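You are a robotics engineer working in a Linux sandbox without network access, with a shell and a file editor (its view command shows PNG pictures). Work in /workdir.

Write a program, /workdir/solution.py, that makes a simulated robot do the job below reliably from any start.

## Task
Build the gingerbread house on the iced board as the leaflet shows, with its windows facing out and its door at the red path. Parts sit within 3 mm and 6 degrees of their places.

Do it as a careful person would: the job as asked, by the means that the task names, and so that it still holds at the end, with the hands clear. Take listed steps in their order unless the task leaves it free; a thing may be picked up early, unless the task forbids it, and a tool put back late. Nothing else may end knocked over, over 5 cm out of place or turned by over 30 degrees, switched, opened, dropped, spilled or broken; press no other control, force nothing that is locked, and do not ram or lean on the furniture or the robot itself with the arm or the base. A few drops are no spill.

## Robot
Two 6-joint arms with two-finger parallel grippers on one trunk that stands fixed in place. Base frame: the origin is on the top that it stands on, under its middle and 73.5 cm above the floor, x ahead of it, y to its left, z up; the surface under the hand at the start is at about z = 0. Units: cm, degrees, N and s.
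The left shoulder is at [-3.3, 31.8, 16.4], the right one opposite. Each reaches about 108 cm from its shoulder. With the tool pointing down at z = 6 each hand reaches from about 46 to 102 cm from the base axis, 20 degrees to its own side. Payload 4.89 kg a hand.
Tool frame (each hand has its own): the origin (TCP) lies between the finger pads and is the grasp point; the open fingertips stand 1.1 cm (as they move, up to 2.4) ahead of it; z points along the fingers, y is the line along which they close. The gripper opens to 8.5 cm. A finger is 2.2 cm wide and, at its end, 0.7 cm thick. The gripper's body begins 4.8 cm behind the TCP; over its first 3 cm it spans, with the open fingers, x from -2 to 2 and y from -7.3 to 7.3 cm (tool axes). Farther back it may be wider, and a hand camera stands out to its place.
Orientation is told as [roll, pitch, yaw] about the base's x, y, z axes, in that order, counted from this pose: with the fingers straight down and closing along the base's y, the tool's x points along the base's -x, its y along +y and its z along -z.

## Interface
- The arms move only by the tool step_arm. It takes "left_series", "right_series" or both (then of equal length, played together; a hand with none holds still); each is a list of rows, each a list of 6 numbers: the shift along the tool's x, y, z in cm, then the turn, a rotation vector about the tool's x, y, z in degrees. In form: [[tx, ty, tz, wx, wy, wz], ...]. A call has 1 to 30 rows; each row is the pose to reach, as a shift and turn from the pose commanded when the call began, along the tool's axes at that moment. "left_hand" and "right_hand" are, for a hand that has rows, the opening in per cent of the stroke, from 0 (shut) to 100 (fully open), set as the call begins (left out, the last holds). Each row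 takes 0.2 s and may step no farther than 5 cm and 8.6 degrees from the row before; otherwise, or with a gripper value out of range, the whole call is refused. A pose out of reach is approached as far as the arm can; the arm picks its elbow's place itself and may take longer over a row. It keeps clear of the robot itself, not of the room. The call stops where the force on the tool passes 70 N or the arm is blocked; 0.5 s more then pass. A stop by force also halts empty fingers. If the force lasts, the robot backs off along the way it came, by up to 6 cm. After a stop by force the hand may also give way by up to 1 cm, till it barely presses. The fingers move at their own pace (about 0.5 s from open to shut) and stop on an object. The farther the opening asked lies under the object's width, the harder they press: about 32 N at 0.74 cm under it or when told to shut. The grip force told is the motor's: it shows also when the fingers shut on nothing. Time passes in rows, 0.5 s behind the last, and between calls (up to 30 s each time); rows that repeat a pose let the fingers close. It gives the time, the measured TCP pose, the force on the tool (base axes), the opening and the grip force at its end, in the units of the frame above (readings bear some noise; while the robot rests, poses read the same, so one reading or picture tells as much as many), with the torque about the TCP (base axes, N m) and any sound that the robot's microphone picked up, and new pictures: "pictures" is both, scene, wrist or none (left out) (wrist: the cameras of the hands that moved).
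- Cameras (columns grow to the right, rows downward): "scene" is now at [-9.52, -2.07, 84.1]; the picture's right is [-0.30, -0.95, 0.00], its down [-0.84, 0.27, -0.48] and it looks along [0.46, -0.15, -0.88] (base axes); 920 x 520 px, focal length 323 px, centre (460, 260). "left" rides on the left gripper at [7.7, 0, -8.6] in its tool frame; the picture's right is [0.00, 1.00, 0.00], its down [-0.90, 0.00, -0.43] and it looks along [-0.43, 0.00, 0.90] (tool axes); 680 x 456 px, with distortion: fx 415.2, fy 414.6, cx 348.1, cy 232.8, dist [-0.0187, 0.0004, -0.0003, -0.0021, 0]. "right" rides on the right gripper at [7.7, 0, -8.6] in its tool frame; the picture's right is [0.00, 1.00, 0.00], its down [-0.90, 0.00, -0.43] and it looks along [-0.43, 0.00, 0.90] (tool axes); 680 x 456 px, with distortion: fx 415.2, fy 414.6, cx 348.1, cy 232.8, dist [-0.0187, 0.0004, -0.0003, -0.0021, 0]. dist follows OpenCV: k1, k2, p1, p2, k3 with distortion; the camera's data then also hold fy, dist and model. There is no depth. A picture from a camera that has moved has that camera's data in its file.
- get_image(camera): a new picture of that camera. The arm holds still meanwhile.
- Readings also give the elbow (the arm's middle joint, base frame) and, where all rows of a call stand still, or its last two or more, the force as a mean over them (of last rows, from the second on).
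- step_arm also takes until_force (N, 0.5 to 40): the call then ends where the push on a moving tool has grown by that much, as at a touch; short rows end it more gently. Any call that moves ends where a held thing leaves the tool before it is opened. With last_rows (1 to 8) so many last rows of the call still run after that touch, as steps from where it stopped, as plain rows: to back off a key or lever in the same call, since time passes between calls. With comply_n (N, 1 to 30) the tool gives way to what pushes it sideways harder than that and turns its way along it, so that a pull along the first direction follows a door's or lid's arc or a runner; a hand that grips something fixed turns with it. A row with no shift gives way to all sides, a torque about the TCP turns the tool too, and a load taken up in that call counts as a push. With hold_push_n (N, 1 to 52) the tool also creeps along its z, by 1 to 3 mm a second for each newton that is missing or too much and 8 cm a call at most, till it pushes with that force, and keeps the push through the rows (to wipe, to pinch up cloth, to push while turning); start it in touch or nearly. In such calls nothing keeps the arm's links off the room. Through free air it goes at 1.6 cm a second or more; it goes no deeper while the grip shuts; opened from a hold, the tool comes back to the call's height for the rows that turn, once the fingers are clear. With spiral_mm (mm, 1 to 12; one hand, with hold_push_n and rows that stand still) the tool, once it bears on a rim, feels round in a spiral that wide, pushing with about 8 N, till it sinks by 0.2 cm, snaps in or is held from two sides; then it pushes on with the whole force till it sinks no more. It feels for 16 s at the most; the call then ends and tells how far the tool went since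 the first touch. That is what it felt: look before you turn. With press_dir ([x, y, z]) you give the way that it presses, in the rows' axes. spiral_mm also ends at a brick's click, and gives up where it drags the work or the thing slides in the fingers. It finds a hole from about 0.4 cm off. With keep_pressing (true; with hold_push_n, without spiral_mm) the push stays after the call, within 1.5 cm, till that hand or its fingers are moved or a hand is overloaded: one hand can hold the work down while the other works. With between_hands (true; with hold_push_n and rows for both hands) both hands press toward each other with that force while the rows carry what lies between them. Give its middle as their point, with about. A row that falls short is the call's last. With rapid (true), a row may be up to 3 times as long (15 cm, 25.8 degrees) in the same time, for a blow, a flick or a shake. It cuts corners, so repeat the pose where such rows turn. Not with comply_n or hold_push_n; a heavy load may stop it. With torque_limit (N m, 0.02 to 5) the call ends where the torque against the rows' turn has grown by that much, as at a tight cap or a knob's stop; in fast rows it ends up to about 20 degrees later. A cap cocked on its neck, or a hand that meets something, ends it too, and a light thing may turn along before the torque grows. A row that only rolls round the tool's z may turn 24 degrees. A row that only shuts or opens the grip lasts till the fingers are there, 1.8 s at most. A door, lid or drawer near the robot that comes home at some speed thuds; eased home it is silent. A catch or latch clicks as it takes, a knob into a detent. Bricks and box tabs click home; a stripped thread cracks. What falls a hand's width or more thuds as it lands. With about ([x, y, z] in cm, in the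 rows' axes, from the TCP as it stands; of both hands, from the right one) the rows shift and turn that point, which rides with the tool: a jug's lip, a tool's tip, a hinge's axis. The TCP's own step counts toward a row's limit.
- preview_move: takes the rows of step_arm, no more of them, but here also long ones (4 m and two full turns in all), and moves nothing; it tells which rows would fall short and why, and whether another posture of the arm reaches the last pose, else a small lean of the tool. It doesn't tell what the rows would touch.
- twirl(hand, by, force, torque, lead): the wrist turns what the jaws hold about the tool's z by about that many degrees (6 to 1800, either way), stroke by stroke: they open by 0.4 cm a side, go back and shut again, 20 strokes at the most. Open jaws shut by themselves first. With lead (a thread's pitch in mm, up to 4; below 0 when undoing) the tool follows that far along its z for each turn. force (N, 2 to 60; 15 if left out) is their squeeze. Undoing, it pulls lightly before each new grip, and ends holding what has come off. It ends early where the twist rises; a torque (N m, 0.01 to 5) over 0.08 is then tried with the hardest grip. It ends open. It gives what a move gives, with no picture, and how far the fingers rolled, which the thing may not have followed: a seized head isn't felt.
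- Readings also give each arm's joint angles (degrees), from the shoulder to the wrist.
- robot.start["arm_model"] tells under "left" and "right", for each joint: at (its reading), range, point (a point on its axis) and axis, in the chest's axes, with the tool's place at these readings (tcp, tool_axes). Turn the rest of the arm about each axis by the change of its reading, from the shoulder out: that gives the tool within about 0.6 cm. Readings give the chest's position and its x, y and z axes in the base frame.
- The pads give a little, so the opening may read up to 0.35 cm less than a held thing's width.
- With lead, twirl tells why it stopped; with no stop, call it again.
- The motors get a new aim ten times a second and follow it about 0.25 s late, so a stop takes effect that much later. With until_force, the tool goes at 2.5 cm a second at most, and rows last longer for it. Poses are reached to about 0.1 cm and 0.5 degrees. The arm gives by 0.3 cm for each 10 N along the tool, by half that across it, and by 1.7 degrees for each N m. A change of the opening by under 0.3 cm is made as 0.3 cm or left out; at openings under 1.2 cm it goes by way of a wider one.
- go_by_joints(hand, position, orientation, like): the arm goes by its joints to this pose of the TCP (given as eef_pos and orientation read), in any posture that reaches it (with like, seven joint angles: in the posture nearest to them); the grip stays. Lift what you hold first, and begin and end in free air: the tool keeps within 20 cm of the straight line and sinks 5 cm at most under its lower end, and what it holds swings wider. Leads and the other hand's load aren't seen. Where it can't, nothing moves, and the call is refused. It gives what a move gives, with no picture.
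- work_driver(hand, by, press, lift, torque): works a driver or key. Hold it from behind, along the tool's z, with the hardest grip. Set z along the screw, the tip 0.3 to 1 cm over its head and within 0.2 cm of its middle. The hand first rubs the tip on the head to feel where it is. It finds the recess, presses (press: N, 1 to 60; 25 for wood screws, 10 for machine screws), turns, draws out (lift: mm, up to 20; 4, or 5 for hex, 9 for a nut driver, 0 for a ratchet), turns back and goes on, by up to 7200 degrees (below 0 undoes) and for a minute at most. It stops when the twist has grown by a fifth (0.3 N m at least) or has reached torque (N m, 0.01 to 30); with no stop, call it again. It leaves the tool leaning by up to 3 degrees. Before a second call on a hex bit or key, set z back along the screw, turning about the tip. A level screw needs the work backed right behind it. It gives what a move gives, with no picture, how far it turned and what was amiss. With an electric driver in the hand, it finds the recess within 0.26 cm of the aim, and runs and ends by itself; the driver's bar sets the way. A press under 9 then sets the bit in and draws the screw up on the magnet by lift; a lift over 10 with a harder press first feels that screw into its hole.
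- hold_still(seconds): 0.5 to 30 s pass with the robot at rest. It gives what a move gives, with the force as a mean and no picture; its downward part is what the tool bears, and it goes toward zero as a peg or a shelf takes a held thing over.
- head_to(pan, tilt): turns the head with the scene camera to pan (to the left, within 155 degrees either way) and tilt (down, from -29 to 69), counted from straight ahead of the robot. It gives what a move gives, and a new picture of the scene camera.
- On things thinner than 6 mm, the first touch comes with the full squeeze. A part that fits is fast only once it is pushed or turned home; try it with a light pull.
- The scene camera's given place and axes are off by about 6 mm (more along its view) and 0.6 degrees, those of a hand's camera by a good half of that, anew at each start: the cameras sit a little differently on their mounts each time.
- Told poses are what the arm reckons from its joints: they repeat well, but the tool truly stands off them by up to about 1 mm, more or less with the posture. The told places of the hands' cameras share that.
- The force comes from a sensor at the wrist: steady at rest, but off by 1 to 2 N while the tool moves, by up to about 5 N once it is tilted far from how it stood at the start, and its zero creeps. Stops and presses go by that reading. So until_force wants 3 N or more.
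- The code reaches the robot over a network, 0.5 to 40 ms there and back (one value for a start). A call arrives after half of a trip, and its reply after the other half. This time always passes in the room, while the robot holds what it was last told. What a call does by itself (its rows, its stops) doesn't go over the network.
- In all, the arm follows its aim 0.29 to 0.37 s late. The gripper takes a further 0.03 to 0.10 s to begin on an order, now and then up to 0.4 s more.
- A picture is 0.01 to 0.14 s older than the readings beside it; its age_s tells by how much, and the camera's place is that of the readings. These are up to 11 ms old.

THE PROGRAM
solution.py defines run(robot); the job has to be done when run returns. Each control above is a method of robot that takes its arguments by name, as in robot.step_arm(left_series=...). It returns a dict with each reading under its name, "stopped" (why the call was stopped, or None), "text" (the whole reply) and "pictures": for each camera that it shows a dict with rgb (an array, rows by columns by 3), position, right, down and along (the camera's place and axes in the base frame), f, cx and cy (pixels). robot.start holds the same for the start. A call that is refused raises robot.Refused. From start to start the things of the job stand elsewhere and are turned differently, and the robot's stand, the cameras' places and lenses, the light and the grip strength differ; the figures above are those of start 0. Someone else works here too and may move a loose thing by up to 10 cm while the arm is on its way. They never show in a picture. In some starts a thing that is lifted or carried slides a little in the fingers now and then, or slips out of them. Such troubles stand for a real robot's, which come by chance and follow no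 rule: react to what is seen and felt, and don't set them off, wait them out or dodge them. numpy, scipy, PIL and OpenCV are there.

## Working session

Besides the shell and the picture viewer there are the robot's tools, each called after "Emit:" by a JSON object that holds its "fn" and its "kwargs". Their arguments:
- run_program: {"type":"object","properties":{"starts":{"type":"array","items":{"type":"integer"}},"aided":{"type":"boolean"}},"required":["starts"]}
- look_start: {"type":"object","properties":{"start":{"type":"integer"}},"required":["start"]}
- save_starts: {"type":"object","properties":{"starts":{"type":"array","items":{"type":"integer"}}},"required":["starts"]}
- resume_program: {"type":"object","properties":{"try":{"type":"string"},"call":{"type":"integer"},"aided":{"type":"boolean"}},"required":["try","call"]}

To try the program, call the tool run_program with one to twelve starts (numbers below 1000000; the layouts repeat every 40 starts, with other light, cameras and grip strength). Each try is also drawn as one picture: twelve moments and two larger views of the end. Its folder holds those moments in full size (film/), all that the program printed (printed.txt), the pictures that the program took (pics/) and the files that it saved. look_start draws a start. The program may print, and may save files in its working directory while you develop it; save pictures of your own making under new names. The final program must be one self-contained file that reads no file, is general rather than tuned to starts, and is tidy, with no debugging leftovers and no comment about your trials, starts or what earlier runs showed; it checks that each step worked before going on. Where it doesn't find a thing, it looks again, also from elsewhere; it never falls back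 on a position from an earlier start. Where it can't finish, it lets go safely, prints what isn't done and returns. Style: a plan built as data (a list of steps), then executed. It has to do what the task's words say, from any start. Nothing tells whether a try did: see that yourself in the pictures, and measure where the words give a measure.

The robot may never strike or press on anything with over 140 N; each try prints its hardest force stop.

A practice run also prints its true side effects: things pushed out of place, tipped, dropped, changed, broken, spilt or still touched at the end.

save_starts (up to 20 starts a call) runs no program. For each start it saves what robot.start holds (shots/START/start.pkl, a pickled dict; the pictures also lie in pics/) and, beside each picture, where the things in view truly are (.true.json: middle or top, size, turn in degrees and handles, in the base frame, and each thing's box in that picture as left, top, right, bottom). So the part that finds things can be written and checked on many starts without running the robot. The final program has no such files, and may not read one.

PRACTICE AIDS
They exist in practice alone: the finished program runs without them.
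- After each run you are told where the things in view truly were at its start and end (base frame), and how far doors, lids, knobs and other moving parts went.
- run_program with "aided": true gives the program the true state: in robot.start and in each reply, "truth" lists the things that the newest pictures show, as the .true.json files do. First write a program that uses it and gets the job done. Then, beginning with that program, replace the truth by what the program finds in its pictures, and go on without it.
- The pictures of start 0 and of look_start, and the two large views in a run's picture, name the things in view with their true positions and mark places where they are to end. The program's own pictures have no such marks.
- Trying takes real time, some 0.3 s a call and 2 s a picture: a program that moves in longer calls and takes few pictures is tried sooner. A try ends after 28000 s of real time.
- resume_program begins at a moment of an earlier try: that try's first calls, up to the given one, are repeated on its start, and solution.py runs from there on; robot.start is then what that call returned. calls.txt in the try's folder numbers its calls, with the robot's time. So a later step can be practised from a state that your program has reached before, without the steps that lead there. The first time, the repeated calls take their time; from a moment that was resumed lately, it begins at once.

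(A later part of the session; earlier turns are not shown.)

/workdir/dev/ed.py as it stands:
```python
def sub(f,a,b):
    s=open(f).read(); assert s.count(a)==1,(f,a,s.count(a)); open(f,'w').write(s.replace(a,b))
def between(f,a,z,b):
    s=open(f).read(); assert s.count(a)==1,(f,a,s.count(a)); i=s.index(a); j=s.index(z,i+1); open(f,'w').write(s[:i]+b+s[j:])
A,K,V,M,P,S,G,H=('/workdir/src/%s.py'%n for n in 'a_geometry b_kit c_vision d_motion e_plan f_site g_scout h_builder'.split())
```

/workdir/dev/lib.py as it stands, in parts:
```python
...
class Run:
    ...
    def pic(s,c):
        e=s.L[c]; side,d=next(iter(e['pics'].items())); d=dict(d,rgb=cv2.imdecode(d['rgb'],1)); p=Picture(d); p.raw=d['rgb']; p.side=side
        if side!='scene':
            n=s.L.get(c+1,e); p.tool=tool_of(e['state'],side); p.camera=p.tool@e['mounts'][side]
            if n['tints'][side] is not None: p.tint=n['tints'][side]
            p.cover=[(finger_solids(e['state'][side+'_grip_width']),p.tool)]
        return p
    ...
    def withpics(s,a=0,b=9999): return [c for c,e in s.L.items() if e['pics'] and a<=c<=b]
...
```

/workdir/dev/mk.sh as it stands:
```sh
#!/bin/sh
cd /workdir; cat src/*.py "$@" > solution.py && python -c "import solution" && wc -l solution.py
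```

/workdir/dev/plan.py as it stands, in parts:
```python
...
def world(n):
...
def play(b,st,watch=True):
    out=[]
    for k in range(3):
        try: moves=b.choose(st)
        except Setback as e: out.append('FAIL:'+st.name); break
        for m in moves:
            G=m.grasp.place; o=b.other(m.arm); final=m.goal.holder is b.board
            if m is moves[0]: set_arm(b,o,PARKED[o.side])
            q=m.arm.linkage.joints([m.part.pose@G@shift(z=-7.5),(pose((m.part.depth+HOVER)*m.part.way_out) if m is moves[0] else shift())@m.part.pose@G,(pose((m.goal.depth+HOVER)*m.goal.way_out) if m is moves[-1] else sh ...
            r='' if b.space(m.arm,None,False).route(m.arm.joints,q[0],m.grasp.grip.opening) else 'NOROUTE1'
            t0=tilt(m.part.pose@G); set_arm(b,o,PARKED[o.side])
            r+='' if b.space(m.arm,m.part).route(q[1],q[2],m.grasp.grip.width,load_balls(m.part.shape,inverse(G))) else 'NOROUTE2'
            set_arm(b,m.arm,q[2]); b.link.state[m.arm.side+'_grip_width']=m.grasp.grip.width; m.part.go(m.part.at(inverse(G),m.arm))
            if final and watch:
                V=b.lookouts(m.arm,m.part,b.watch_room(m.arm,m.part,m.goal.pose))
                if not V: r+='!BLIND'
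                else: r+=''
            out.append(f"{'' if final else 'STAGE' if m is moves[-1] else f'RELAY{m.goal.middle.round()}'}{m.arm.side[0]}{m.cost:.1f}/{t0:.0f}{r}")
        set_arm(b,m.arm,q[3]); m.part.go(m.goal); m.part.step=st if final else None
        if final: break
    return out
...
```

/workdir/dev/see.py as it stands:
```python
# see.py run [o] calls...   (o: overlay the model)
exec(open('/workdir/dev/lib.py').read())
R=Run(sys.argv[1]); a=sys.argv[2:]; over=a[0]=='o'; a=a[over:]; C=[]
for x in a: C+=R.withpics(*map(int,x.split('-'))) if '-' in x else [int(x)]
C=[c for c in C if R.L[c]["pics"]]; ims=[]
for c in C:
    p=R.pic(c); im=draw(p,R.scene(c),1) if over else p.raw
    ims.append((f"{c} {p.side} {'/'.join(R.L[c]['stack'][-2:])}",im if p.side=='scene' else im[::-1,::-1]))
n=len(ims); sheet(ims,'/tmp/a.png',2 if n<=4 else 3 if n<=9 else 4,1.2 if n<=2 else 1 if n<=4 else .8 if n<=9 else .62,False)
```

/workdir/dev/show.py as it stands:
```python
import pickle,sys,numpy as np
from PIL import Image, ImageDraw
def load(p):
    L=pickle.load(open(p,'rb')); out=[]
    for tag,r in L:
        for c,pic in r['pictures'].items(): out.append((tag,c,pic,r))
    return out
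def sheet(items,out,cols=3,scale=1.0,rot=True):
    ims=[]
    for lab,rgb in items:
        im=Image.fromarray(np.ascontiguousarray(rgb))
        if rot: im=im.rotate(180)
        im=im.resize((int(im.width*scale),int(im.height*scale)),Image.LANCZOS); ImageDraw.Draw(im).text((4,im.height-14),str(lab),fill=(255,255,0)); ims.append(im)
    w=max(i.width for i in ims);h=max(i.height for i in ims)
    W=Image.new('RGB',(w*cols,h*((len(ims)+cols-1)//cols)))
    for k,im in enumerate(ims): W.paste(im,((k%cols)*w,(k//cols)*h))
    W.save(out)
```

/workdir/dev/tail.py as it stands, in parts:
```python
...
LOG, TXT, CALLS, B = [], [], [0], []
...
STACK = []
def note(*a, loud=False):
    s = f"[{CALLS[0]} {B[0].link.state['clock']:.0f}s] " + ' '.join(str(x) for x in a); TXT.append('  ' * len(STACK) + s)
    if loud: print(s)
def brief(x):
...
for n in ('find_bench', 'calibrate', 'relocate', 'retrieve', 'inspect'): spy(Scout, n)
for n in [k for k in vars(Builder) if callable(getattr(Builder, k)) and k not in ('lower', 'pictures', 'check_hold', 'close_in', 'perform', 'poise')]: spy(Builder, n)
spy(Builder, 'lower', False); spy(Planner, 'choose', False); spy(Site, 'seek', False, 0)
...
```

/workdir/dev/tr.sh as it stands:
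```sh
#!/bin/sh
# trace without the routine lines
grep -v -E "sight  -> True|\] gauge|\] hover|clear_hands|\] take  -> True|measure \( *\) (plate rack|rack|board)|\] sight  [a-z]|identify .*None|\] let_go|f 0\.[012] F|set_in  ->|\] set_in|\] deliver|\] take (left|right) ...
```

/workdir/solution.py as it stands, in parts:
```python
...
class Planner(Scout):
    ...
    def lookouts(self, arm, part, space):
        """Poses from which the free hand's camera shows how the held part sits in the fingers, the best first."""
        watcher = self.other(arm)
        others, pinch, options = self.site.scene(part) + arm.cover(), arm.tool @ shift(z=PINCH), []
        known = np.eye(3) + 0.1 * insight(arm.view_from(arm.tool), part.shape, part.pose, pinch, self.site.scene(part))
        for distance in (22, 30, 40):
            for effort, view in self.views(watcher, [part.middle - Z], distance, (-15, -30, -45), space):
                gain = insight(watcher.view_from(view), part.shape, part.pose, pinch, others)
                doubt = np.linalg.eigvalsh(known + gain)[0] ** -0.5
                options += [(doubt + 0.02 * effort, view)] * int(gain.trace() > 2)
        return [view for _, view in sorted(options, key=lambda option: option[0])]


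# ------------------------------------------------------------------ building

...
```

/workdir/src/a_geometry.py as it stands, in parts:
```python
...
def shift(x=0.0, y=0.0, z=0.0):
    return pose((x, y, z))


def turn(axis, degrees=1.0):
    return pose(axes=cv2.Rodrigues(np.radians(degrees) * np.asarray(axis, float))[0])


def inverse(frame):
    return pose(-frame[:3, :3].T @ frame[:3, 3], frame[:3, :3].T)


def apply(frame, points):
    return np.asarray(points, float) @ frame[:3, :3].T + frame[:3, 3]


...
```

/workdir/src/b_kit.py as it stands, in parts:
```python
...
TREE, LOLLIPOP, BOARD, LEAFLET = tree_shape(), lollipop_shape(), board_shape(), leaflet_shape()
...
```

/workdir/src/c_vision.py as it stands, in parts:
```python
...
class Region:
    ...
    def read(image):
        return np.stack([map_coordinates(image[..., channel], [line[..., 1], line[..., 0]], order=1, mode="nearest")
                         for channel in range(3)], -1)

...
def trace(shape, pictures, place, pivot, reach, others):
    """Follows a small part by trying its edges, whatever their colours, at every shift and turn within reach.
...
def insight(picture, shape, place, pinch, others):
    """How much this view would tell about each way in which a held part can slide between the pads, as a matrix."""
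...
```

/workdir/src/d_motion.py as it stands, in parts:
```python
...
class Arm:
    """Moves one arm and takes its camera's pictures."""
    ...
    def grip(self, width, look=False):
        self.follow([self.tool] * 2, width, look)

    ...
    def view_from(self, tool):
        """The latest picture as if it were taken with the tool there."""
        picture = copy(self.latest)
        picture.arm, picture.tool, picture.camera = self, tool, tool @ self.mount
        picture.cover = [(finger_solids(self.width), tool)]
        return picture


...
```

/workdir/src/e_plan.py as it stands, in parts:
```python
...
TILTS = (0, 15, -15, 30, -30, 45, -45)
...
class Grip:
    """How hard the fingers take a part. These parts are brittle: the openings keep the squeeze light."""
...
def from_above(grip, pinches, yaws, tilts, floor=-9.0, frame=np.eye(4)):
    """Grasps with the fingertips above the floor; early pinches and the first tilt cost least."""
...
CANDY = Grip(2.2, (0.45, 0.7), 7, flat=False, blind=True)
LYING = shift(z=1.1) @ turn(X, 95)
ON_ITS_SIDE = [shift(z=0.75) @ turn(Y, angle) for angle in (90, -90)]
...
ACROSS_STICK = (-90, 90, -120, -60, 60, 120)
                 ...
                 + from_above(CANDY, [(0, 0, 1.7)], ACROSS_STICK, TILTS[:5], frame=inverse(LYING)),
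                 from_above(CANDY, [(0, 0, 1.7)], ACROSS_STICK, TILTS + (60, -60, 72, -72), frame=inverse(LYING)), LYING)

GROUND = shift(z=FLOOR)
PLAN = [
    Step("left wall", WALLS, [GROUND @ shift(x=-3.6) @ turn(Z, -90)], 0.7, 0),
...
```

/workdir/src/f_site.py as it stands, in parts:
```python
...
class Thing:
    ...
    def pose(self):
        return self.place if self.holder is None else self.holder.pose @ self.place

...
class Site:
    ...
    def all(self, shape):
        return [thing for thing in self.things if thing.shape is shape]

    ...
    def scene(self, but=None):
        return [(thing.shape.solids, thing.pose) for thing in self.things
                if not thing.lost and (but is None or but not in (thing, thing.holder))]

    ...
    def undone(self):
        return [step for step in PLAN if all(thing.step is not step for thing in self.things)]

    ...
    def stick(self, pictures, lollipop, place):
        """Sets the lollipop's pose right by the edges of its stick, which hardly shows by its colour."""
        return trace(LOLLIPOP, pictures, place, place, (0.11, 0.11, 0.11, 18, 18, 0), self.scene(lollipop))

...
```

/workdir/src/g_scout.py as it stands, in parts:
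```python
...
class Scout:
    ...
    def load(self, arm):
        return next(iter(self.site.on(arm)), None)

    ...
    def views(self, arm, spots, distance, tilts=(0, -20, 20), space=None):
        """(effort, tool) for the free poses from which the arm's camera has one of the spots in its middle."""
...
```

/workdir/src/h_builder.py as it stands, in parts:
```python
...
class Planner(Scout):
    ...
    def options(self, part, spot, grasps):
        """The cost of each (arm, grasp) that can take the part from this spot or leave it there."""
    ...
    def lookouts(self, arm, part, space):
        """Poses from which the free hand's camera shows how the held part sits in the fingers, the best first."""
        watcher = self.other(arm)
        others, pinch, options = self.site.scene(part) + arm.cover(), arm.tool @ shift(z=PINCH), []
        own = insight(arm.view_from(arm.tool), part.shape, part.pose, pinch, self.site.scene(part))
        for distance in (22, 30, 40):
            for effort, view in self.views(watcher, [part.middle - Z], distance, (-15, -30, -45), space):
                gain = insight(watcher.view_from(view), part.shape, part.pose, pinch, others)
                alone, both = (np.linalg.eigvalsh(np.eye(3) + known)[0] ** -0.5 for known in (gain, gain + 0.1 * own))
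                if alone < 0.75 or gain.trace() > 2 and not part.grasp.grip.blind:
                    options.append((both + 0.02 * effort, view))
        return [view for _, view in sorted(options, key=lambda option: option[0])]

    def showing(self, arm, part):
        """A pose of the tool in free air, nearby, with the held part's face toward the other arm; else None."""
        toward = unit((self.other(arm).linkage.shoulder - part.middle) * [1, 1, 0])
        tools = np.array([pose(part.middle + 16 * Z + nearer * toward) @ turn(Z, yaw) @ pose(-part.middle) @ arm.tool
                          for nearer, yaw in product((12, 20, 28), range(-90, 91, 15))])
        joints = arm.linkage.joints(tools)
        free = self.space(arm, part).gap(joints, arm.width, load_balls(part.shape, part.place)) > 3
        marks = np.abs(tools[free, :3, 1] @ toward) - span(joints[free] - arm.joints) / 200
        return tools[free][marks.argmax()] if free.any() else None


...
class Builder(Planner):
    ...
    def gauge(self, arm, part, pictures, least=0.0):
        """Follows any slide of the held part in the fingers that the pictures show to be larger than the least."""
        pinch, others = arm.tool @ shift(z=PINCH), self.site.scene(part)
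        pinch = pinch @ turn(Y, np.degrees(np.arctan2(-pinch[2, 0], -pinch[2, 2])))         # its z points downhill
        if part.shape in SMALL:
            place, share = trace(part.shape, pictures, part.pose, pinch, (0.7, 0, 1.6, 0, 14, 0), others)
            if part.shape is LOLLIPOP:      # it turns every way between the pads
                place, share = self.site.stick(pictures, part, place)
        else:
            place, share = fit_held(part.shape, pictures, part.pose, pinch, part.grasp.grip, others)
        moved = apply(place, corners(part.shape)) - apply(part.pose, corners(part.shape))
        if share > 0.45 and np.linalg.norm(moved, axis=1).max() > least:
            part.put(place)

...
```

```bash
cd /workdir && python - <<'E'
exec(open('/workdir/dev/ed.py').read())
sub(H,'''                place, share = self.site.stick(pictures, part, place)
''','''                (place, share), least = self.site.stick(pictures, part, place), 0
''')
E
cat > dev/drop.py <<'E'


# ---- dev: drops a part on its first carry, to practise finding and rescuing it
DROPS = set(DROP_STEPS); _follow = Arm.follow; RNG = []
def follow(self, poses, width=None, look=False, **options):
    b = B[0]; part = b.load(self); todo = b.site.undone()
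    if not RNG: RNG.append(np.random.default_rng(int(abs(b.link.robot.start['left_eef_pos'][1]) * 100) + DROP_SEED))
    if part is not None and todo and todo[0].name in DROPS and STACK[-1:] == ['hover'] and len(poses) > 3:
        DROPS.remove(todo[0].name); n = max(1, int(len(poses) * RNG[0].uniform(0.05, 1))); w = self.width
        _follow(self, poses[:n]); note('FORCED DROP', brief(part), brief(part.pose), loud=True)
        self.grip(w + 1); self.grip(w - 0.2); return False
    return _follow(self, poses, width, look, **options)
Arm.follow = follow
E
cat > dev/mkd.sh <<'E'
#!/bin/sh
# mkd.sh seed 'step','step'
cd /workdir; printf "\nDROP_SEED, DROP_STEPS = $1, [$2]\n" > /tmp/dd.py; dev/mk.sh dev/tail.py /tmp/dd.py dev/drop.py
E
chmod +x dev/mkd.sh; sed -i "s/'close_in', 'perform', 'poise')/'close_in', 'perform', 'poise', 'put_aside')/" dev/tail.py; dev/mkd.sh 0 "'left wall','window gable','left tree'"; (python dev/plan.py $(seq 0 19) > /tmp/l1.txt 2>&1 & python dev/plan.py $(seq 20 39) > /tmp/l2.txt 2>&1; wait); cat /tmp/l1.txt /tmp/l2.txt | grep -E "FAIL|STAGE|RELAY|NOROUTE|BLIND|Error" | cut -c1-200
```

```text
2321 solution.py
AttributeError: 'NoneType' object has no attribute 'grip'
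AttributeError: 'NoneType' object has no attribute 'grip'
```

```bash
cd /workdir && sed -i "s/m.part.go(m.part.at(inverse(G),m.arm))/m.part.go(m.part.at(inverse(G),m.arm)); m.part.grasp=m.grasp/; s/if not V: r+='!BLIND'/if not V and m.grasp.grip.blind: T=b.showing(m.arm,m.part); T is None or set_arm(b,m.arm,m.arm.linkage.joints(T)[0]); r+='!NOSHOW' if T is None else '!SHOW%d'%len(b.lookouts(m.arm,m.part,b.watch_room(m.arm,m.part,m.part.pose)))/" dev/plan.py; (python dev/plan.py $(seq 0 19) > /tmp/l1.txt 2>&1 & python dev/plan.py $(seq 20 39) > /tmp/l2.txt 2>&1; wait); cat /tmp/l1.txt /tmp/l2.txt | grep -E "FAIL|STAGE|RELAY|NOROUTE|SHOW|Error" | cut -c1-200
```

```text
0 16s l0.6/0 l2.4/15 l1.2/0 l0.3/0 l0.9/0 r3.1/15 r1.9/0 r1.2/0 r0.3/0 r0.4/0 STAGEr2.8/15 r1.1/50
3 14s l0.7/0 l2.4/15 l1.1/0 l0.3/0 l0.9/0 l3.3/15 l1.7/0 l1.2/0 l0.5/0 l0.8/0 STAGEr2.9/15 r1.1/50
4 15s l0.7/0 l2.4/15 l1.1/0 l0.3/0 l0.6/0 r2.1/0 r2.2/0 r1.1/0 r0.5/0 r0.5/0 STAGEr1.2/15 r2.0/60
5 15s l0.7/0 l2.4/15 l1.2/0 l0.3/0 l0.7/0 l1.6/15 l1.8/0 l2.8/15 l0.5/0 l0.8/0 STAGEr9.2/30 r2.1/15
7 9s l0.8/0 r3.5/15 r1.0/0 r0.4/0 r1.2/0 r2.1/15 l5.7/30 l2.8/15 r1.1/0 r0.4/0!SHOW15 -
9 7s r2.1/15 r2.5/15 r1.0/0 r0.4/0 r1.1/0 r2.0/15 - r1.1/0 r0.3/0 r0.3/0!SHOW8 FAIL:lollipop
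18 13s l0.7/0 l2.4/15 l1.1/0 l0.3/0 l0.7/0 l0.7/0 l2.0/0 l1.1/0 l0.5/0 l0.8/0 FAIL:lollipop
20 15s l0.6/0 l2.4/15 l1.1/0 l0.3/0 l0.6/0 l0.9/0 l2.0/0 l1.5/0 l0.6/0 r1.1/0 l8.1/30!SHOW1
24 8s l0.7/0 r3.6/15 r1.0/0 r0.4/0 r1.0/0 - l3.5/0 r1.9/0 r0.3/0 r0.4/0!SHOW16 -
29 9s l0.7/0 r3.6/15 r1.0/0 r0.4/0 r1.3/0 r3.6/30 - l2.9/15 r1.1/0 r0.2/0 FAIL:lollipop
31 10s r2.1/15 r3.9/15 r1.0/0 r0.4/0 r1.3/0 r2.2/15 STAGEr5.9/60 r2.7/15 r1.3/0 r0.3/0!SHOW15 r0.4/0!SHOW13 r1.1/50!NOSHOW
32 14s l0.7/0 l2.4/15 l1.1/0 l0.3/0 l0.5/0 l0.9/0 l2.0/0 l1.6/0 l0.4/0 l0.8/0 FAIL:lollipop
39 8s l0.7/0 r3.5/15 r1.1/0 r0.3/0 r1.8/15 - l3.1/0 r2.3/0 r0.3/0 r0.4/0!SHOW16 r1.0/50
```

```bash
cd /workdir && cat > dev/top.py <<'E'
# top.py N... : plan view round the lollipop
import sys; A=sys.argv[1:]; sys.argv=sys.argv[:1]; __name__='x'
exec(open('/workdir/dev/plan.py').read())
from scipy.spatial import ConvexHull
ims=[]
for n in map(int,A):
    b=world(n); L=b.site.all(LOLLIPOP)[0]; c=L.pose[:2,3]; im=np.full((300,300,3),255,'u1'); px=lambda P:np.rint(150-(np.atleast_2d(P)[:,[1,0]]-c[::-1])*9).astype(int)
    for t in b.site.things:
        for lo,hi,f in t.shape.blocks:
            P=apply(t.pose@f,list(product(*zip(lo,hi)))); cv2.polylines(im,[px(P[ConvexHull(P[:,:2]).vertices])],True,(255,0,0) if t is L else (0,0,0) if t.kind is None else (0,160,0))
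    for y in (42,-42): cv2.circle(im,tuple(map(int,px([6,y,0])[0])),int(7.5*9),(0,0,255))
    ims.append((f'{n} {c.round(1)}',im))
sheet(ims,'/tmp/a.png',4,1,False)
E
python dev/top.py 9 18 29 32 5 20 0 3 4 31
```

```text
(no output)
```

View /tmp/a.png

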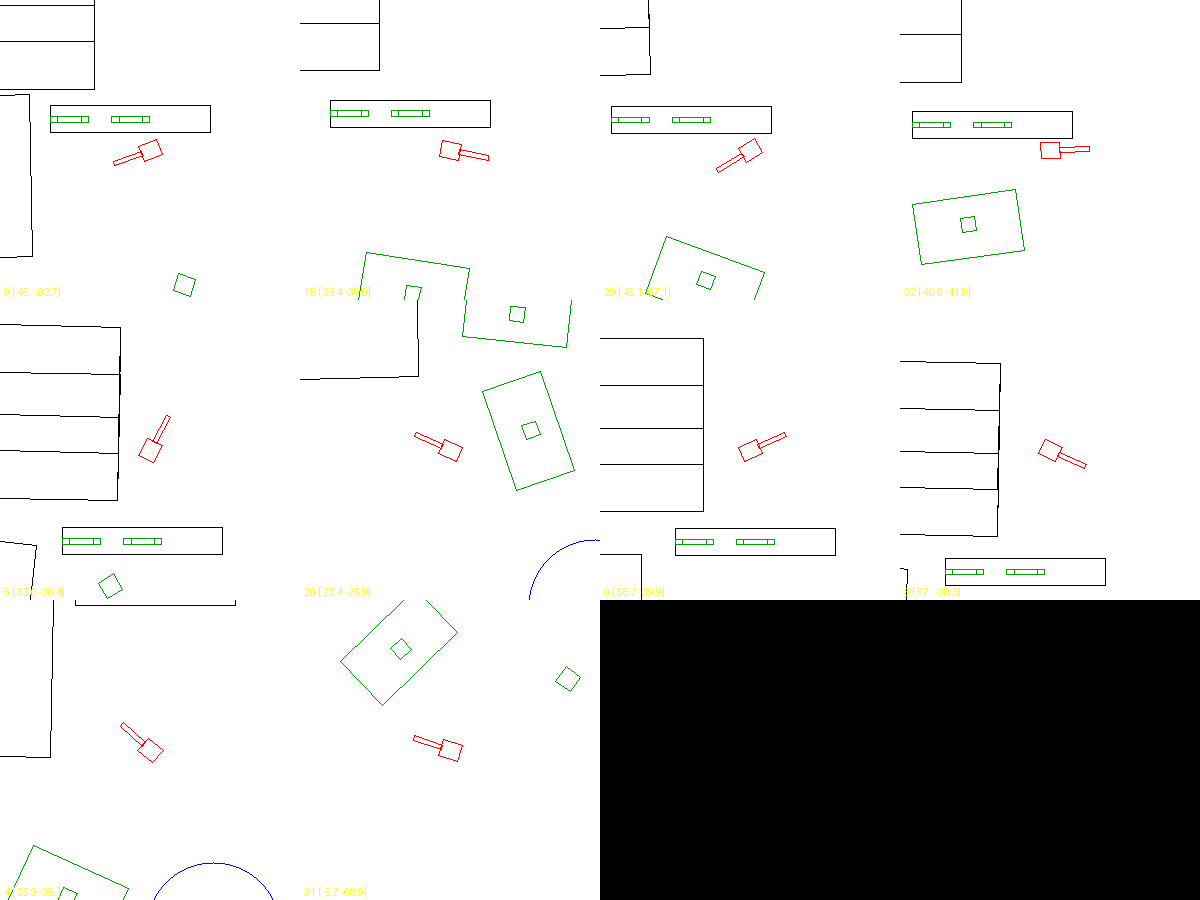

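```bash
cd /workdir && python - <<'E'
exec(open('/workdir/dev/ed.py').read())
sub(P,'''                 from_above(CANDY, [(0, 0, 1.7)], ACROSS_STICK, TILTS + (60, -60, 72, -72), frame=inverse(LYING)), LYING)
''','''                 from_above(CANDY, [(0, 0, 1.7)], ACROSS_STICK, TILTS + (60, -60, 72, -72), frame=inverse(LYING))
                 + from_above(STICK_SIDES, [(0, y, z) for z in (0.65, 0.92) for y in (3.0, 3.5, 4.0)], (90, -90),
                              TILTS[:5], frame=turn(X, -90)), LYING)
''')
sub(P,"LYING = shift(z=1.1)","STICK_SIDES = Grip(0.44, (0.14, 0.2))\nLYING = shift(z=1.1)")
E
(python dev/plan.py 9 18 5 0 > /tmp/l1.txt 2>&1 & python dev/plan.py 29 32 20 4 > /tmp/l2.txt 2>&1; wait); cat /tmp/l1.txt /tmp/l2.txt | cut -c1-200; dev/mkd.sh 0 "'left wall','window gable','left tree'"
```

```text
9 9s r2.1/15 r2.5/15 r1.0/0 r0.4/0 r1.1/0 r2.0/15 - r1.1/0 r0.3/0 r0.3/0!SHOW8 STAGEr1.2/5 r1.1/50!SHOW1
18 15s l0.7/0 l2.4/15 l1.1/0 l0.3/0 l0.7/0 l0.7/0 l2.0/0 l1.1/0 l0.5/0 l0.8/0 STAGEr2.7/5 r1.1/50
5 15s l0.7/0 l2.4/15 l1.2/0 l0.3/0 l0.7/0 l1.6/15 l1.8/0 l2.8/15 l0.5/0 l0.8/0 STAGEr9.2/30 r2.1/15
0 16s l0.6/0 l2.4/15 l1.2/0 l0.3/0 l0.9/0 r3.1/15 r1.9/0 r1.2/0 r0.3/0 r0.5/0 STAGEr2.3/10 r1.1/50
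29 10s l0.7/0 r3.6/15 r1.0/0 r0.4/0 r1.3/0 r3.6/30 - l2.9/15 r1.1/0 r0.4/0 STAGEr0.4/5 r1.0/50
32 16s l0.7/0 l2.4/15 l1.1/0 l0.3/0 l0.5/0 l0.9/0 l2.0/0 l1.8/0 l0.4/0 l0.8/0 STAGEr4.4/5 r1.1/50
20 14s l0.6/0 l2.4/15 l1.1/0 l0.3/0 l0.6/0 l0.9/0 l2.0/0 l1.5/0 l0.6/0 r1.1/0 l8.1/30!SHOW1
4 16s l0.7/0 l2.4/15 l1.1/0 l0.3/0 l0.6/0 r2.1/0 r2.2/0 r1.1/0 r0.5/0 r0.5/0 STAGEr1.2/15 r2.0/60
2324 solution.py
```

```bash
cd /workdir && python - <<'E'
exec(open('/workdir/dev/ed.py').read())
between(H,"        own = insight(","    def showing(",'''        known = np.eye(3) + 0.1 * insight(arm.view_from(arm.tool), part.shape, part.pose, pinch, self.site.scene(part))
        for distance in (22, 30, 40):
            for effort, view in self.views(watcher, [part.middle - Z], distance, (-15, -30, -45), space):
                gain = insight(watcher.view_from(view), part.shape, part.pose, pinch, others)
                doubt = np.linalg.eigvalsh(known + gain)[0] ** -0.5
                if gain.trace() > 2 and doubt < 0.55:
                    options.append((doubt + 0.02 * effort, view))
        return [view for _, view in sorted(options, key=lambda option: option[0])]

''')
sub(H,"for nearer, yaw in product((12, 20, 28), range(-90, 91, 15))])","for nearer, yaw in product((12, 20, 28, 36), range(-120, 121, 15))])")
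E
(python dev/plan.py 9 7 24 8 > /tmp/l1.txt 2>&1 & python dev/plan.py 31 39 20 2 > /tmp/l2.txt 2>&1; wait); cat /tmp/l1.txt /tmp/l2.txt | cut -c1-200; dev/mkd.sh 0 "'left wall','window gable','left tree'"
```

```text
9 10s r2.1/15 r2.5/15 r1.0/0 r0.4/0 r1.1/0 r2.0/15 - r1.1/0 r0.3/0 r0.3/0!SHOW8 STAGEr1.2/5 r1.1/50
7 9s l0.8/0 r3.5/15 r1.0/0 r0.4/0 r1.2/0 r2.1/15 l5.7/30 l2.8/15 r1.1/0!SHOW14 r0.4/0!SHOW16 -
24 8s l0.7/0 r3.6/15 r1.0/0 r0.4/0 r1.0/0 - l3.5/0 r1.9/0 r0.3/0 r0.4/0!SHOW18 -
8 9s l0.7/0 r3.6/15 r1.1/0 r0.4/0 r1.3/0 r3.6/30 l3.3/0 r2.1/0 r0.4/0 r0.4/0 -
31 10s r2.1/15 r3.9/15 r1.0/0 r0.4/0 r1.3/0 r2.2/15 STAGEr5.9/60 r2.7/15 r1.3/0 r0.3/0!SHOW14 r0.4/0!SHOW13 r1.1/50!SHOW3
39 9s l0.7/0 r3.5/15 r1.1/0 r0.3/0 r1.8/15 - l3.1/0 r2.3/0 r0.3/0 r0.4/0!SHOW18 r1.0/50
20 15s l0.6/0 l2.4/15 l1.1/0 l0.3/0 l0.6/0 l0.9/0 l2.0/0 l1.5/0 l0.6/0 r1.1/0 l8.1/30
2 13s l0.8/0 l2.4/15 l0.5/0 l1.0/0 r2.2/0 r2.7/30 l2.9/0 l1.6/0 l0.2/0 r1.2/0 r3.5/30
2324 solution.py
```

Emit:
{"fn": "run_program", "kwargs": {"starts": [0,14,22,9], "aided": true}}

```text
start 0: the program ran to its end; ended at 1450 s after 408 calls; force stops 0; side effects: none; picture: runs/035_start0/film.png
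truly, at the start (base frame, cm): iced stone board middle [38.1, -15.3, 1.1], turned -90.0 degrees; gingerbread wall middle [28.5, 6.5, 3.4], turned -90.0 degrees; gingerbread wall middle [34.5, 6.5, 3.4], turned -90.0 degrees; door gable middle [40.5, 6.5, 5.9], turned -90.0 degrees; window gable middle [46.5, 6.5, 6.6], turned -90.0 degrees; gingerbread roof middle [15.0, -28.2, 1.1], turned -170.0 degrees; gingerbread roof middle [32.1, -41.7, 1.1], turned 93.0 degrees; pink ridge wafer middle [16.3, -5.9, 0.8], turned -91.0 degrees; red chimney middle [21.3, -13.6, 1.5], turned -3.0 degrees; biscuit tree middle [48.5, -40.5, 3.7], turned -90.0 degrees; biscuit tree middle [48.5, -33.7, 3.7], turned -90.0 degrees; orange lollipop middle [59.3, -41.4, 1.2], turned -156.0 degrees; gingerbread leaflet middle [61.5, -13.7, 13.3], turned -90.0 degrees; black round brush middle [43.0, 26.0, 6.9], turned -90.0 degrees; pink round brush middle [43.0, 31.0, 6.9], turned -90.0 degrees
truly, at the end (base frame, cm): iced stone board middle [38.1, -15.3, 1.1], turned -90.0 degrees; gingerbread wall middle [38.1, -11.7, 4.4], turned 180.0 degrees; gingerbread wall middle [38.1, -18.9, 4.4], turned 0.0 degrees; door gable middle [34.1, -15.2, 6.9], turned -90.0 degrees; window gable middle [42.1, -15.3, 7.6], turned 90.0 degrees; gingerbread roof middle [38.1, -11.1, 8.9], turned 89.0 degrees; gingerbread roof middle [38.1, -19.4, 8.9], turned -91.0 degrees; pink ridge wafer middle [38.2, -15.3, 11.7], turned -90.0 degrees; red chimney middle [42.1, -15.3, 13.9], turned -90.0 degrees; biscuit tree middle [48.5, -40.5, 3.7], turned -90.0 degrees; biscuit tree middle [44.1, -40.2, 1.6], turned 90.0 degrees; orange lollipop middle [59.3, -41.4, 1.2], turned -156.0 degrees; pink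 round brush middle [43.0, 31.0, 6.9], turned -90.0 degrees; black round brush middle [43.0, 26.0, 6.9], turned -90.0 degrees; red paint pot middle [33.0, 31.5, 1.2], turned -90.0 degrees
[38 141s] FORCED DROP wall <33.60,-1.61,11.75 h-131.5 t0.2>
left wall: the left arm was stopped on its way.
[96 309s] FORCED DROP gable <44.73,-9.28,15.47 h145.9 t0.1>
window gable: the right arm was stopped on its way.
[249 744s] FORCED DROP tree <43.43,-18.58,19.64 h-89.6 t0.3>
left tree: the right arm was stopped on its way.
left tree: found no way to reach the tree.
left tree: found no way to reach the tree.
left tree: found no way to reach the tree.
left tree: found no way to reach the tree.
left tree: found no way to reach the tree.
left tree: found no way to reach the tree.
left tree: found no way to reach the tree.
left tree: found no way to reach the tree.
left tree: found no way to reach the tree.
left tree: found no way to reach the tree.
left tree: found no way to reach the tree.
Not done: left tree, right tree, lollipop.
VERDICT ['left tree off 35.62 tilt 106 yaw 0', 'right tree off 16.48 tilt 106 yaw 0', 'lollipop off 32.35 tilt 95 yaw 0']
calls 408 clock 1449.7 cpu 154

start 14: the program ran to its end; ended at 575 s after 189 calls; force stops 0; side effects: house wall0 is still touched; picture: runs/035_start14/film.png
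truly, at the start (base frame, cm): iced stone board middle [39.8, -16.1, 1.1], turned -92.0 degrees; gingerbread wall middle [28.5, 6.5, 3.4], turned -90.0 degrees; gingerbread wall middle [34.5, 6.5, 3.4], turned -90.0 degrees; door gable middle [40.5, 6.5, 5.9], turned -90.0 degrees; window gable middle [46.5, 6.5, 6.6], turned -90.0 degrees; gingerbread roof middle [32.8, -37.2, 1.1], turned 162.0 degrees; pink ridge wafer middle [18.2, -21.1, 0.8], turned -173.0 degrees; red chimney middle [37.4, -47.7, 1.5], turned -11.0 degrees; biscuit tree middle [48.5, -40.5, 3.7], turned -90.0 degrees; biscuit tree middle [48.5, -33.7, 3.7], turned -90.0 degrees; orange lollipop middle [59.8, -44.1, 1.2], turned -7.0 degrees; gingerbread leaflet middle [61.8, -14.4, 13.3], turned -90.0 degrees; black round brush middle [43.0, 26.0, 6.9], turned -90.0 degrees; pink round brush middle [43.0, 31.0, 6.9], turned -90.0 degrees; red paint pot middle [33.0, 31.5, 1.2], turned -90.0 degrees
truly, at the end (base frame, cm): iced stone board middle [39.8, -16.1, 1.1], turned -92.0 degrees; gingerbread wall middle [29.9, -28.0, 8.0], turned 4.0 degrees; gingerbread wall middle [34.5, 6.5, 3.4], turned -90.0 degrees; door gable middle [40.5, 6.5, 5.9], turned -90.0 degrees; window gable middle [46.5, 6.5, 6.6], turned -90.0 degrees; gingerbread roof middle [20.3, -39.0, 1.1], turned -156.0 degrees; gingerbread roof middle [32.8, -37.2, 1.1], turned 162.0 degrees; pink ridge wafer middle [18.2, -21.1, 0.8], turned -173.0 degrees; red chimney middle [37.4, -47.7, 1.5], turned -11.0 degrees; biscuit tree middle [48.5, -40.5, 3.7], turned -90.0 degrees; biscuit tree middle [48.5, -33.7, 3.7], turned -90.0 degrees; orange lollipop middle [59.8, -44.1, 1.2], turned -7.0 degrees; gingerbread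 leaflet middle [61.8, -14.4, 13.3], turned -90.0 degrees
[38 138s] FORCED DROP wall <32.57,0.90,11.73 h-118.3 t0.2>
left wall: the left arm was stopped on its way.
left wall: the right arm was stopped on its way.
left wall: the fingers found no hold on the wall.
left wall: the fingers found no hold on the wall.
left wall: found no free way for the right arm.
left wall: found no place to put the wall down.
left wall: found no place to put the wall down.
left wall: found no place to put the wall down.
left wall: found no place to put the wall down.
left wall: found no place to put the wall down.
left wall: found no place to put the wall down.
left wall: found no place to put the wall down.
Not done: left wall, right wall, window gable, door gable, left roof, right roof, ridge wafer, chimney, left tree, right tree, lollipop.
While withdrawing: found no place to put the wall down.
While withdrawing: found no free way for the right arm.
VERDICT ['left wall off 18.81 tilt 45 yaw 174', 'right wall off 13.32 tilt 45 yaw 6', 'window gable off 22.93 tilt 0 yaw 178', 'door gable off 22.96 tilt 0 yaw 2', 'left roof off 27.32 tilt 40 yaw 74', 'right roof off 19.97 tilt 40 yaw 106', 'ridge wafer off 24.71 tilt 0 yaw 81', 'chimney off 34.43 tilt 0 yaw 9', 'left tree off 29.71 tilt 0 yaw 2', 'right tree off 10.47 tilt 0 yaw 2', 'lollipop off 32.84 tilt 95 yaw 0']
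calls 189 clock 574.6 cpu 227

start 22: the program ran to its end; ended at 1026 s after 342 calls; force stops 0; side effects: none; picture: runs/035_start22/film.png
truly, at the start (base frame, cm): iced stone board middle [36.7, -11.1, 1.1], turned -86.0 degrees; gingerbread wall middle [23.5, 11.5, 3.4], turned -90.0 degrees; gingerbread wall middle [29.5, 11.5, 3.4], turned -90.0 degrees; door gable middle [35.5, 11.5, 5.9], turned -90.0 degrees; window gable middle [41.5, 11.5, 6.6], turned -90.0 degrees; gingerbread roof middle [10.9, -28.1, 1.1], turned 161.0 degrees; gingerbread roof middle [31.6, -37.3, 1.1], turned 103.0 degrees; pink ridge wafer middle [19.5, -6.0, 0.8], turned -10.0 degrees; biscuit tree middle [43.5, -35.5, 3.7], turned -90.0 degrees; biscuit tree middle [43.5, -28.7, 3.7], turned -90.0 degrees; orange lollipop middle [37.4, -45.6, 1.2], turned 41.0 degrees; gingerbread leaflet middle [58.2, -12.3, 13.3], turned -89.0 degrees; black round brush middle [38.0, 31.0, 6.9], turned -90.0 degrees
truly, at the end (base frame, cm): iced stone board middle [36.7, -11.1, 1.1], turned -86.0 degrees; gingerbread wall middle [36.4, -7.6, 4.4], turned -176.0 degrees; gingerbread wall middle [37.0, -14.8, 4.4], turned 4.0 degrees; door gable middle [32.7, -11.4, 6.9], turned -85.0 degrees; window gable middle [40.7, -10.8, 7.6], turned 95.0 degrees; gingerbread roof middle [37.1, -15.2, 8.9], turned -86.0 degrees; gingerbread roof middle [36.3, -7.0, 8.9], turned 94.0 degrees; pink ridge wafer middle [36.7, -11.1, 11.7], turned -85.0 degrees; red chimney middle [40.7, -10.8, 13.9], turned 5.0 degrees; biscuit tree middle [40.3, -19.9, 4.7], turned -85.0 degrees; biscuit tree middle [31.5, -2.5, 4.7], turned -86.0 degrees; orange lollipop middle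 [31.5, -20.1, 4.1], turned -136.0 degrees; black round brush middle [38.0, 31.0, 6.9], turned -90.0 degrees; pink round brush middle [38.0, 36.0, 6.9], turned -90.0 degrees
[36 134s] FORCED DROP wall <36.63,-7.38,8.23 h-175.3 t0.4>
left wall: the right arm was stopped on its way.
[75 254s] FORCED DROP gable <41.81,-5.97,15.27 h136.2 t0.5>
window gable: the right arm was stopped on its way.
[230 714s] FORCED DROP tree <31.54,-2.46,19.62 h94.3 t0.1>
left tree: the right arm was stopped on its way.
VERDICT OK
calls 342 clock 1025.9 cpu 113

start 9: the program ran to its end; ended at 622 s after 129 calls; force stops 0; side effects: none; picture: runs/035_start9/film.png
truly, at the start (base frame, cm): iced stone board middle [42.1, -56.9, 1.1], turned -89.0 degrees; gingerbread wall middle [28.5, -33.5, 3.4], turned -90.0 degrees; gingerbread wall middle [34.5, -33.5, 3.4], turned -90.0 degrees; door gable middle [40.5, -33.5, 5.9], turned -90.0 degrees; window gable middle [46.5, -33.5, 6.6], turned -90.0 degrees; gingerbread roof middle [19.6, -83.0, 1.1], turned -138.0 degrees; gingerbread roof middle [17.1, -67.1, 1.1], turned 118.0 degrees; red chimney middle [30.1, -86.5, 1.5], turned -107.0 degrees; biscuit tree middle [48.5, -80.5, 3.7], turned -90.0 degrees; biscuit tree middle [48.5, -73.7, 3.7], turned -90.0 degrees; orange lollipop middle [44.5, -81.2, 1.1], turned 20.0 degrees; pink round brush middle [43.0, -9.0, 6.9], turned -90.0 degrees; black round brush middle [43.0, -14.0, 6.9], turned -90.0 degrees; red paint pot middle [33.0, -8.5, 1.2], turned -90.0 degrees; paint stand middle [38.2, 10.0, 1.5], turned -90.0 degrees; blue paint pot middle [25.5, -8.5, 1.2], turned -90.0 degrees
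truly, at the end (base frame, cm): iced stone board middle [42.1, -56.9, 1.1], turned -89.0 degrees; gingerbread wall middle [40.4, -41.2, 1.7], turned -173.0 degrees; gingerbread wall middle [34.5, -33.3, 3.4], turned -90.0 degrees; door gable middle [40.5, -32.9, 5.9], turned -90.0 degrees; window gable middle [46.5, -33.5, 6.6], turned -90.0 degrees; gingerbread roof middle [19.6, -83.0, 1.1], turned -138.0 degrees; pink ridge wafer middle [18.2, -53.1, 0.8], turned -92.0 degrees; biscuit tree middle [48.5, -80.5, 3.7], turned -90.0 degrees; biscuit tree middle [48.5, -73.7, 3.7], turned -90.0 degrees; orange lollipop middle [44.5, -81.2, 1.1], turned 20.0 degrees; water pot middle [31.5, 36.0, 3.3], turned -90.0 degrees; paint set leaflet middle [62.9, 10.0, 13.3], turned -90.0 degrees
[42 168s] FORCED DROP wall <39.38,-45.32,15.51 h-151.8 t1.2>
left wall: the right arm was stopped on its way.
left wall: found no way to reach the wall.
left wall: found no way to reach the wall.
left wall: found no way to reach the wall.
left wall: found no way to reach the wall.
left wall: found no way to reach the wall.
left wall: found no way to reach the wall.
left wall: found no way to reach the wall.
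left wall: found no way to reach the wall.
left wall: found no way to reach the wall.
left wall: found no way to reach the wall.
left wall: found no way to reach the wall.
Not done: left wall, right wall, window gable, door gable, left roof, right roof, ridge wafer, chimney, left tree, right tree, lollipop.
VERDICT ['left wall off 12.51 tilt 60 yaw 6', 'right wall off 19.56 tilt 60 yaw 174', 'window gable off 23.38 tilt 0 yaw 179', 'door gable off 24.18 tilt 0 yaw 1', 'left roof off 38.42 tilt 40 yaw 131', 'right roof off 32.48 tilt 40 yaw 49', 'ridge wafer off 26.54 tilt 0 yaw 3', 'chimney off 35.91 tilt 0 yaw 18', 'left tree off 28.02 tilt 0 yaw 1', 'right tree off 8.56 tilt 0 yaw 1', 'lollipop off 17.96 tilt 90 yaw 0']
calls 129 clock 622.3 cpu 117
```

```bash
cd /workdir && dev/tr.sh 035_start14 210 | awk '/FORCED/{f=1} f' | grep -v -E "^\[[0-9]+ [0-9]+s\] (do |wall ->|board ->|inspect|anywhere|stops)" | head -70 | cut -c1-230
```

```text
[38 138s] FORCED DROP wall <32.57,0.90,11.73 h-118.3 t0.2>
[39 140s] TRUE [ 5.88 -0.92 11.29] yaw -90.0 tilt 0 vs <32.57,0.90,11.71 h-118.3 t0.2>
[40 141s] TRUE [ 5.88 -0.91 11.28] yaw -90.0 tilt 0 vs <32.56,0.90,11.70 h-118.3 t0.2>
[40 141s] SETBACK in hover the left arm was stopped on its way
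[41 143s] retrieve wall
[50 176s] seek -> (<32.72,-7.54,2.68 h-92.9 t65.8> 0.54) cpu7.0
[50 176s] NOTED wall <32.72,-7.54,2.68 h-92.9 t65.8> askew True depth 0.0 (array([ 0.01, -0.01, 0.05]), 87.0, 115)
[50 176s] choose left wall -> (Move(3.02 right wall <32.72,-7.54,2.68 h-92.9 t65.8> grasp6.0<-5.36,2.08,3.00 h15.0 t90.0> to wall<30.55,-22.05,5.88 h-175.7 t45.0>) Move(0.00 left wall <32.72,-7.54,2.68 h-92.9 t
[57 202s] . right w 5.95 f 0.6 F [0.2, 0.3, -0.7] z 3.35 
[59 205s] . right w 5.92 f 1.3 F [0.4, 0.4, -0.6] z 3.34 
[61 207s] . right w 5.92 f 1.8 F [0.5, 0.4, -0.5] z 3.35 
[63 210s] . right w 5.92 f 2.1 F [0.4, 0.5, -0.8] z 3.35 
[65 213s] . right w 5.89 f 3.0 F [0.5, 0.4, -0.5] z 3.38 stopped in row 2 (right hand): the held thing left the tool; the comma 
[66 215s] TRUE [-0.47 0.12 1.18] yaw 92.0 tilt 115 vs <32.76,-7.59,5.59 h-93.1 t66.9>
[67 216s] TRUE [-6.94 1.69 5.12] yaw 94.0 tilt 94 vs <33.28,-11.12,10.03 h-99.0 t73.4>
[68 219s] retrieve wall
[77 249s] seek -> (<34.60,-5.17,2.60 h-86.5 t84.9> 0.55) cpu6.8
[77 249s] NOTED wall <34.60,-5.17,2.60 h-86.5 t84.9> askew True depth 0.0 (array([-0.01, 0.06, -0.03]), 94.0, 94)
[77 249s] choose left wall -> (Move(1.76 left wall <34.60,-5.17,2.60 h-86.5 t84.9> grasp6.0<5.36,2.08,3.00 h-15.0 t90.0> to wall<28.50,-18.50,5.88 h55.7 t45.0>) Move(0.00 right wall <34.60,-5.17,2.60 h-86.5 t84
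[88 288s] . left w 5.95 f 1.2 F [0.4, -1.1, 0.1] z 4.6 
[90 290s] . left w 5.92 f 1.7 F [0.2, -0.8, 0.2] z 4.6 
[92 293s] . left w 5.92 f 1.7 F [0.6, -0.9, 0.4] z 4.6 
[94 296s] . left w 5.82 f 3.2 F [0.6, -0.7, 0.1] z 4.61 stopped in row 2 (left hand): the held thing left the tool; the comman 
[95 298s] TRUE [1.13 0.05 2.06] yaw 92.0 tilt 94 vs <34.53,-5.06,5.47 h-86.7 t85.8>
[96 304s] TRUE [16.9 2.42 1.49] yaw 85.0 tilt 116 vs <34.56,-21.64,9.52 h128.4 t82.8>
[97 308s] TRUE [ 9.96 -11.29 -2.26] yaw 85.0 tilt 116 vs <28.48,-18.60,5.95 h55.8 t45.0>
[100 318s] fit_held -> (<28.70,-18.68,5.75 h57.1 t45.0> 0.05) 
[101 320s] fit_held -> (<28.65,-18.57,5.87 h58.7 t45.0> 0.06) 
[102 325s] fit_held -> (<28.51,-18.59,5.95 h56.6 t45.0> 0.05) 
[109 335s] SETBACK in take the fingers found no hold on the wall
[110 337s] retrieve wall
[121 379s] seek -> (<32.97,-6.59,2.96 h-95.3 t63.0> 0.56) cpu7.0
[121 379s] NOTED wall <32.97,-6.59,2.96 h-95.3 t63.0> askew True depth 0.0 (array([-0.1 , 0.04, 0.01]), 85.0, 116)
[121 379s] choose left wall -> (Move(4.28 left wall <32.97,-6.59,2.96 h-95.3 t63.0> grasp6.0<5.36,2.08,3.00 h-15.0 t90.0> to wall<28.50,-18.50,5.88 h55.7 t45.0>) Move(0.00 right wall <32.97,-6.59,2.96 h-95.3 t6
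[128 409s] . left w 6.43 f 0.4 F [-1.9, -1.1, 4.1] z 3.43 
[130 412s] . left w 6.53 f 0.4 F [-1.2, -0.6, 4.9] z 3.37 
[131 413s] . left w 5.95 f 0.8 F [-0.3, -1.2, 5.1] z 3.45 
[133 416s] . left w 5.92 f 1.5 F [-1.4, -0.9, 6.1] z 3.45 
[135 419s] . left w 5.89 f 0.6 F [-1.2, -1.5, 1.8] z 3.45 
[137 421s] . left w 5.79 f 0.6 F [-0.9, -1.7, 2.0] z 3.45 
[139 424s] . left w 5.73 f 0.3 F [-1.3, -1.4, 1.7] z 3.46 
[141 426s] . left w 5.63 f 0.6 F [-1.2, -1.8, 2.1] z 3.47 
[143 429s] . left w 5.63 f 0.4 F [-0.7, -1.5, 1.8] z 3.46 
[145 432s] . left w 5.57 f 0.5 F [-1.4, -1.5, 1.9] z 3.47 
[147 435s] SETBACK in take the fingers found no hold on the wall
[147 435s] retrieve wall
[156 470s] seek -> (<32.77,-6.30,2.71 h-92.1 t65.4> 0.48) cpu7.4
[156 470s] NOTED wall <32.77,-6.30,2.71 h-92.1 t65.4> askew True depth 0.0 (array([-0.04, 0. , 0.03]), 88.0, 115)
[156 470s] choose left wall -> (Move(4.19 right wall <32.77,-6.30,2.71 h-92.1 t65.4> grasp6.0<-2.86,2.08,3.00 h15.0 t90.0> to wall<30.55,-30.05,5.88 h-175.7 t45.0>) Move(0.00 left wall <32.77,-6.30,2.71 h-92.1 
[163 496s] . right w 5.95 f 0.5 F [0.4, 0.2, -0.4] z 3.37 
[165 499s] . right w 5.92 f 1.3 F [0.5, -0.1, -0.4] z 3.38 
[167 502s] . right w 5.92 f 1.2 F [0.4, 0.3, -0.6] z 3.37 
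[169 504s] . right w 5.92 f 1.8 F [0.2, 0.2, -0.2] z 3.38 
[171 507s] . right w 5.89 f 2.6 F [0.4, 0.2, -0.6] z 3.41 stopped in row 2 (right hand): the held thing left the tool; the comma 
[173 509s] . right w 5.82 f 3.3 F [0.1, 0.3, -0.1] z 3.43 
[174 511s] TRUE [0.13 0.04 0. ] yaw 88.0 tilt 115 vs <32.78,-6.27,5.73 h-91.8 t65.6>
[175 517s] TRUE [0.08 0.05 0.02] yaw 4.0 tilt 45 vs <30.54,-30.09,5.86 h-175.7 t45.2>
[178 526s] fit_held -> (<30.36,-30.15,5.88 h-175.6 t45.2> 0.96) 
[179 529s] fit_held -> (<30.43,-30.15,5.89 h-175.4 t45.2> 0.94) 
[180 532s] fit_held -> (<30.39,-30.15,5.88 h-175.5 t45.2> 0.94) 
[183 536s] . left w 0.61 f 2.7 F [-1.0, 2.3, 2.5] z 9.83 
[185 539s] . left w 0.61 f 3.6 F [-1.0, 1.9, 2.7] z 9.83 
[187 542s] SETBACK in hover found no free way for the right arm
[187 542s] SETBACK in hover found no free way for the right arm
[187 542s] SETBACK in hover found no free way for the right arm
[187 542s] lay_down left wall wall<16.06,6.17,1.25 h94.7 t45.2>
[187 542s] SETBACK in lay_down found no free way for the right arm
[187 542s] SETBACK in hover found no free way for the right arm
[187 542s] SETBACK in hover found no free way for the right arm
[187 542s] lay_down left wall wall<16.06,6.17,1.25 h94.7 t45.2>
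```

```bash
cd /workdir && for r in 035_start0 035_start22 035_start9; do echo == $r; dev/tr.sh $r 260 | grep -A14 FORCED | grep -E "FORCED|NOTED|choose" | cut -c1-260; done; python dev/see.py 035_start9 46-50; cp /tmp/a.png /tmp/b.png;  python dev/see.py 035_start0 252-259
```

```text
== 035_start0
[38 141s] FORCED DROP wall <33.60,-1.61,11.75 h-131.5 t0.2>
[50 178s] NOTED wall <34.33,-0.90,1.87 h-139.5 t10.6> askew True depth 0.0 (array([ 0.02, 0.01, -0.02]), -139.0, 11)
[50 178s] choose left wall -> (Move(1.12 right wall <34.33,-0.90,1.87 h-139.5 t10.6> grasp0.6<2.00,0.00,6.25 h-0.0 t0.0> to wall<38.11,-11.72,1.39 h179.6 t0.0>)) 
[96 309s] FORCED DROP gable <44.73,-9.28,15.47 h145.9 t0.1>
[107 345s] NOTED gable <44.66,-9.24,2.09 h146.5 t0.0> askew True depth 0.0 (array([ 0.04, -0.06, 0.06]), 146.0, 0)
[249 744s] FORCED DROP tree <43.43,-18.58,19.64 h-89.6 t0.3>
[259 778s] NOTED tree <44.15,-37.10,2.46 h-83.6 t72.6> askew True depth 0.0 (array([-0.07, 0.05, 0.12]), 90.0, 106)
== 035_start22
[36 134s] FORCED DROP wall <36.63,-7.38,8.23 h-175.3 t0.4>
[47 174s] NOTED wall <36.38,-7.69,1.35 h-175.5 t1.0> left wall (array([-0.06, 0.04, 0.05]), -175.0, 0)
[47 174s] choose right wall -> (Move(2.40 left wall <29.53,11.58,0.46 h-89.8 t0.2> grasp0.6<2.35,0.00,6.20 h180.0 t15.0> to wall<36.95,-14.73,1.42 h4.5 t0.1>)) 
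[75 254s] FORCED DROP gable <41.81,-5.97,15.27 h136.2 t0.5>
[85 283s] NOTED gable <41.78,-5.90,2.11 h136.1 t0.3> askew True depth 0.0 (array([ 0.04, -0.03, 0.04]), 136.0, 0)
[230 714s] FORCED DROP tree <31.54,-2.46,19.62 h94.3 t0.1>
[243 754s] NOTED tree <31.41,-2.55,1.51 h-85.1 t16.9> askew True depth 0.0 (array([ 0.04, 0.04, -0.06]), -86.0, 17)
== 035_start9
[42 168s] FORCED DROP wall <39.38,-45.32,15.51 h-151.8 t1.2>
[54 209s] NOTED wall <40.75,-43.71,0.04 h-173.0 t59.0> askew True depth 0.0 (array([-0.04, -0.04, 0.11]), -173.0, 60)
[54 209s] SETBACK in choose found no way to reach the wall
[62 253s] NOTED wall <40.75,-43.75,0.17 h-173.4 t61.1> askew True depth 0.0 (array([-0.04, -0.05, 0.08]), -173.0, 60)
```

```bash
cd /workdir && python - <<'E'
exec(open('/workdir/dev/lib.py').read())
ims=[]
for r,cs in (('035_start9',(48,54)),('035_start0',(253,259)),('035_start14',(44,50))):
    R=Run(r)
    for c in R.withpics(*cs)[-2:]:
        p=R.pic(c); ims.append((f'{r[4:]} {c}',p.raw[::-1,::-1]))
sheet(ims,'/tmp/a.png',3,.62,False)
E
```

```text
(no output)
```

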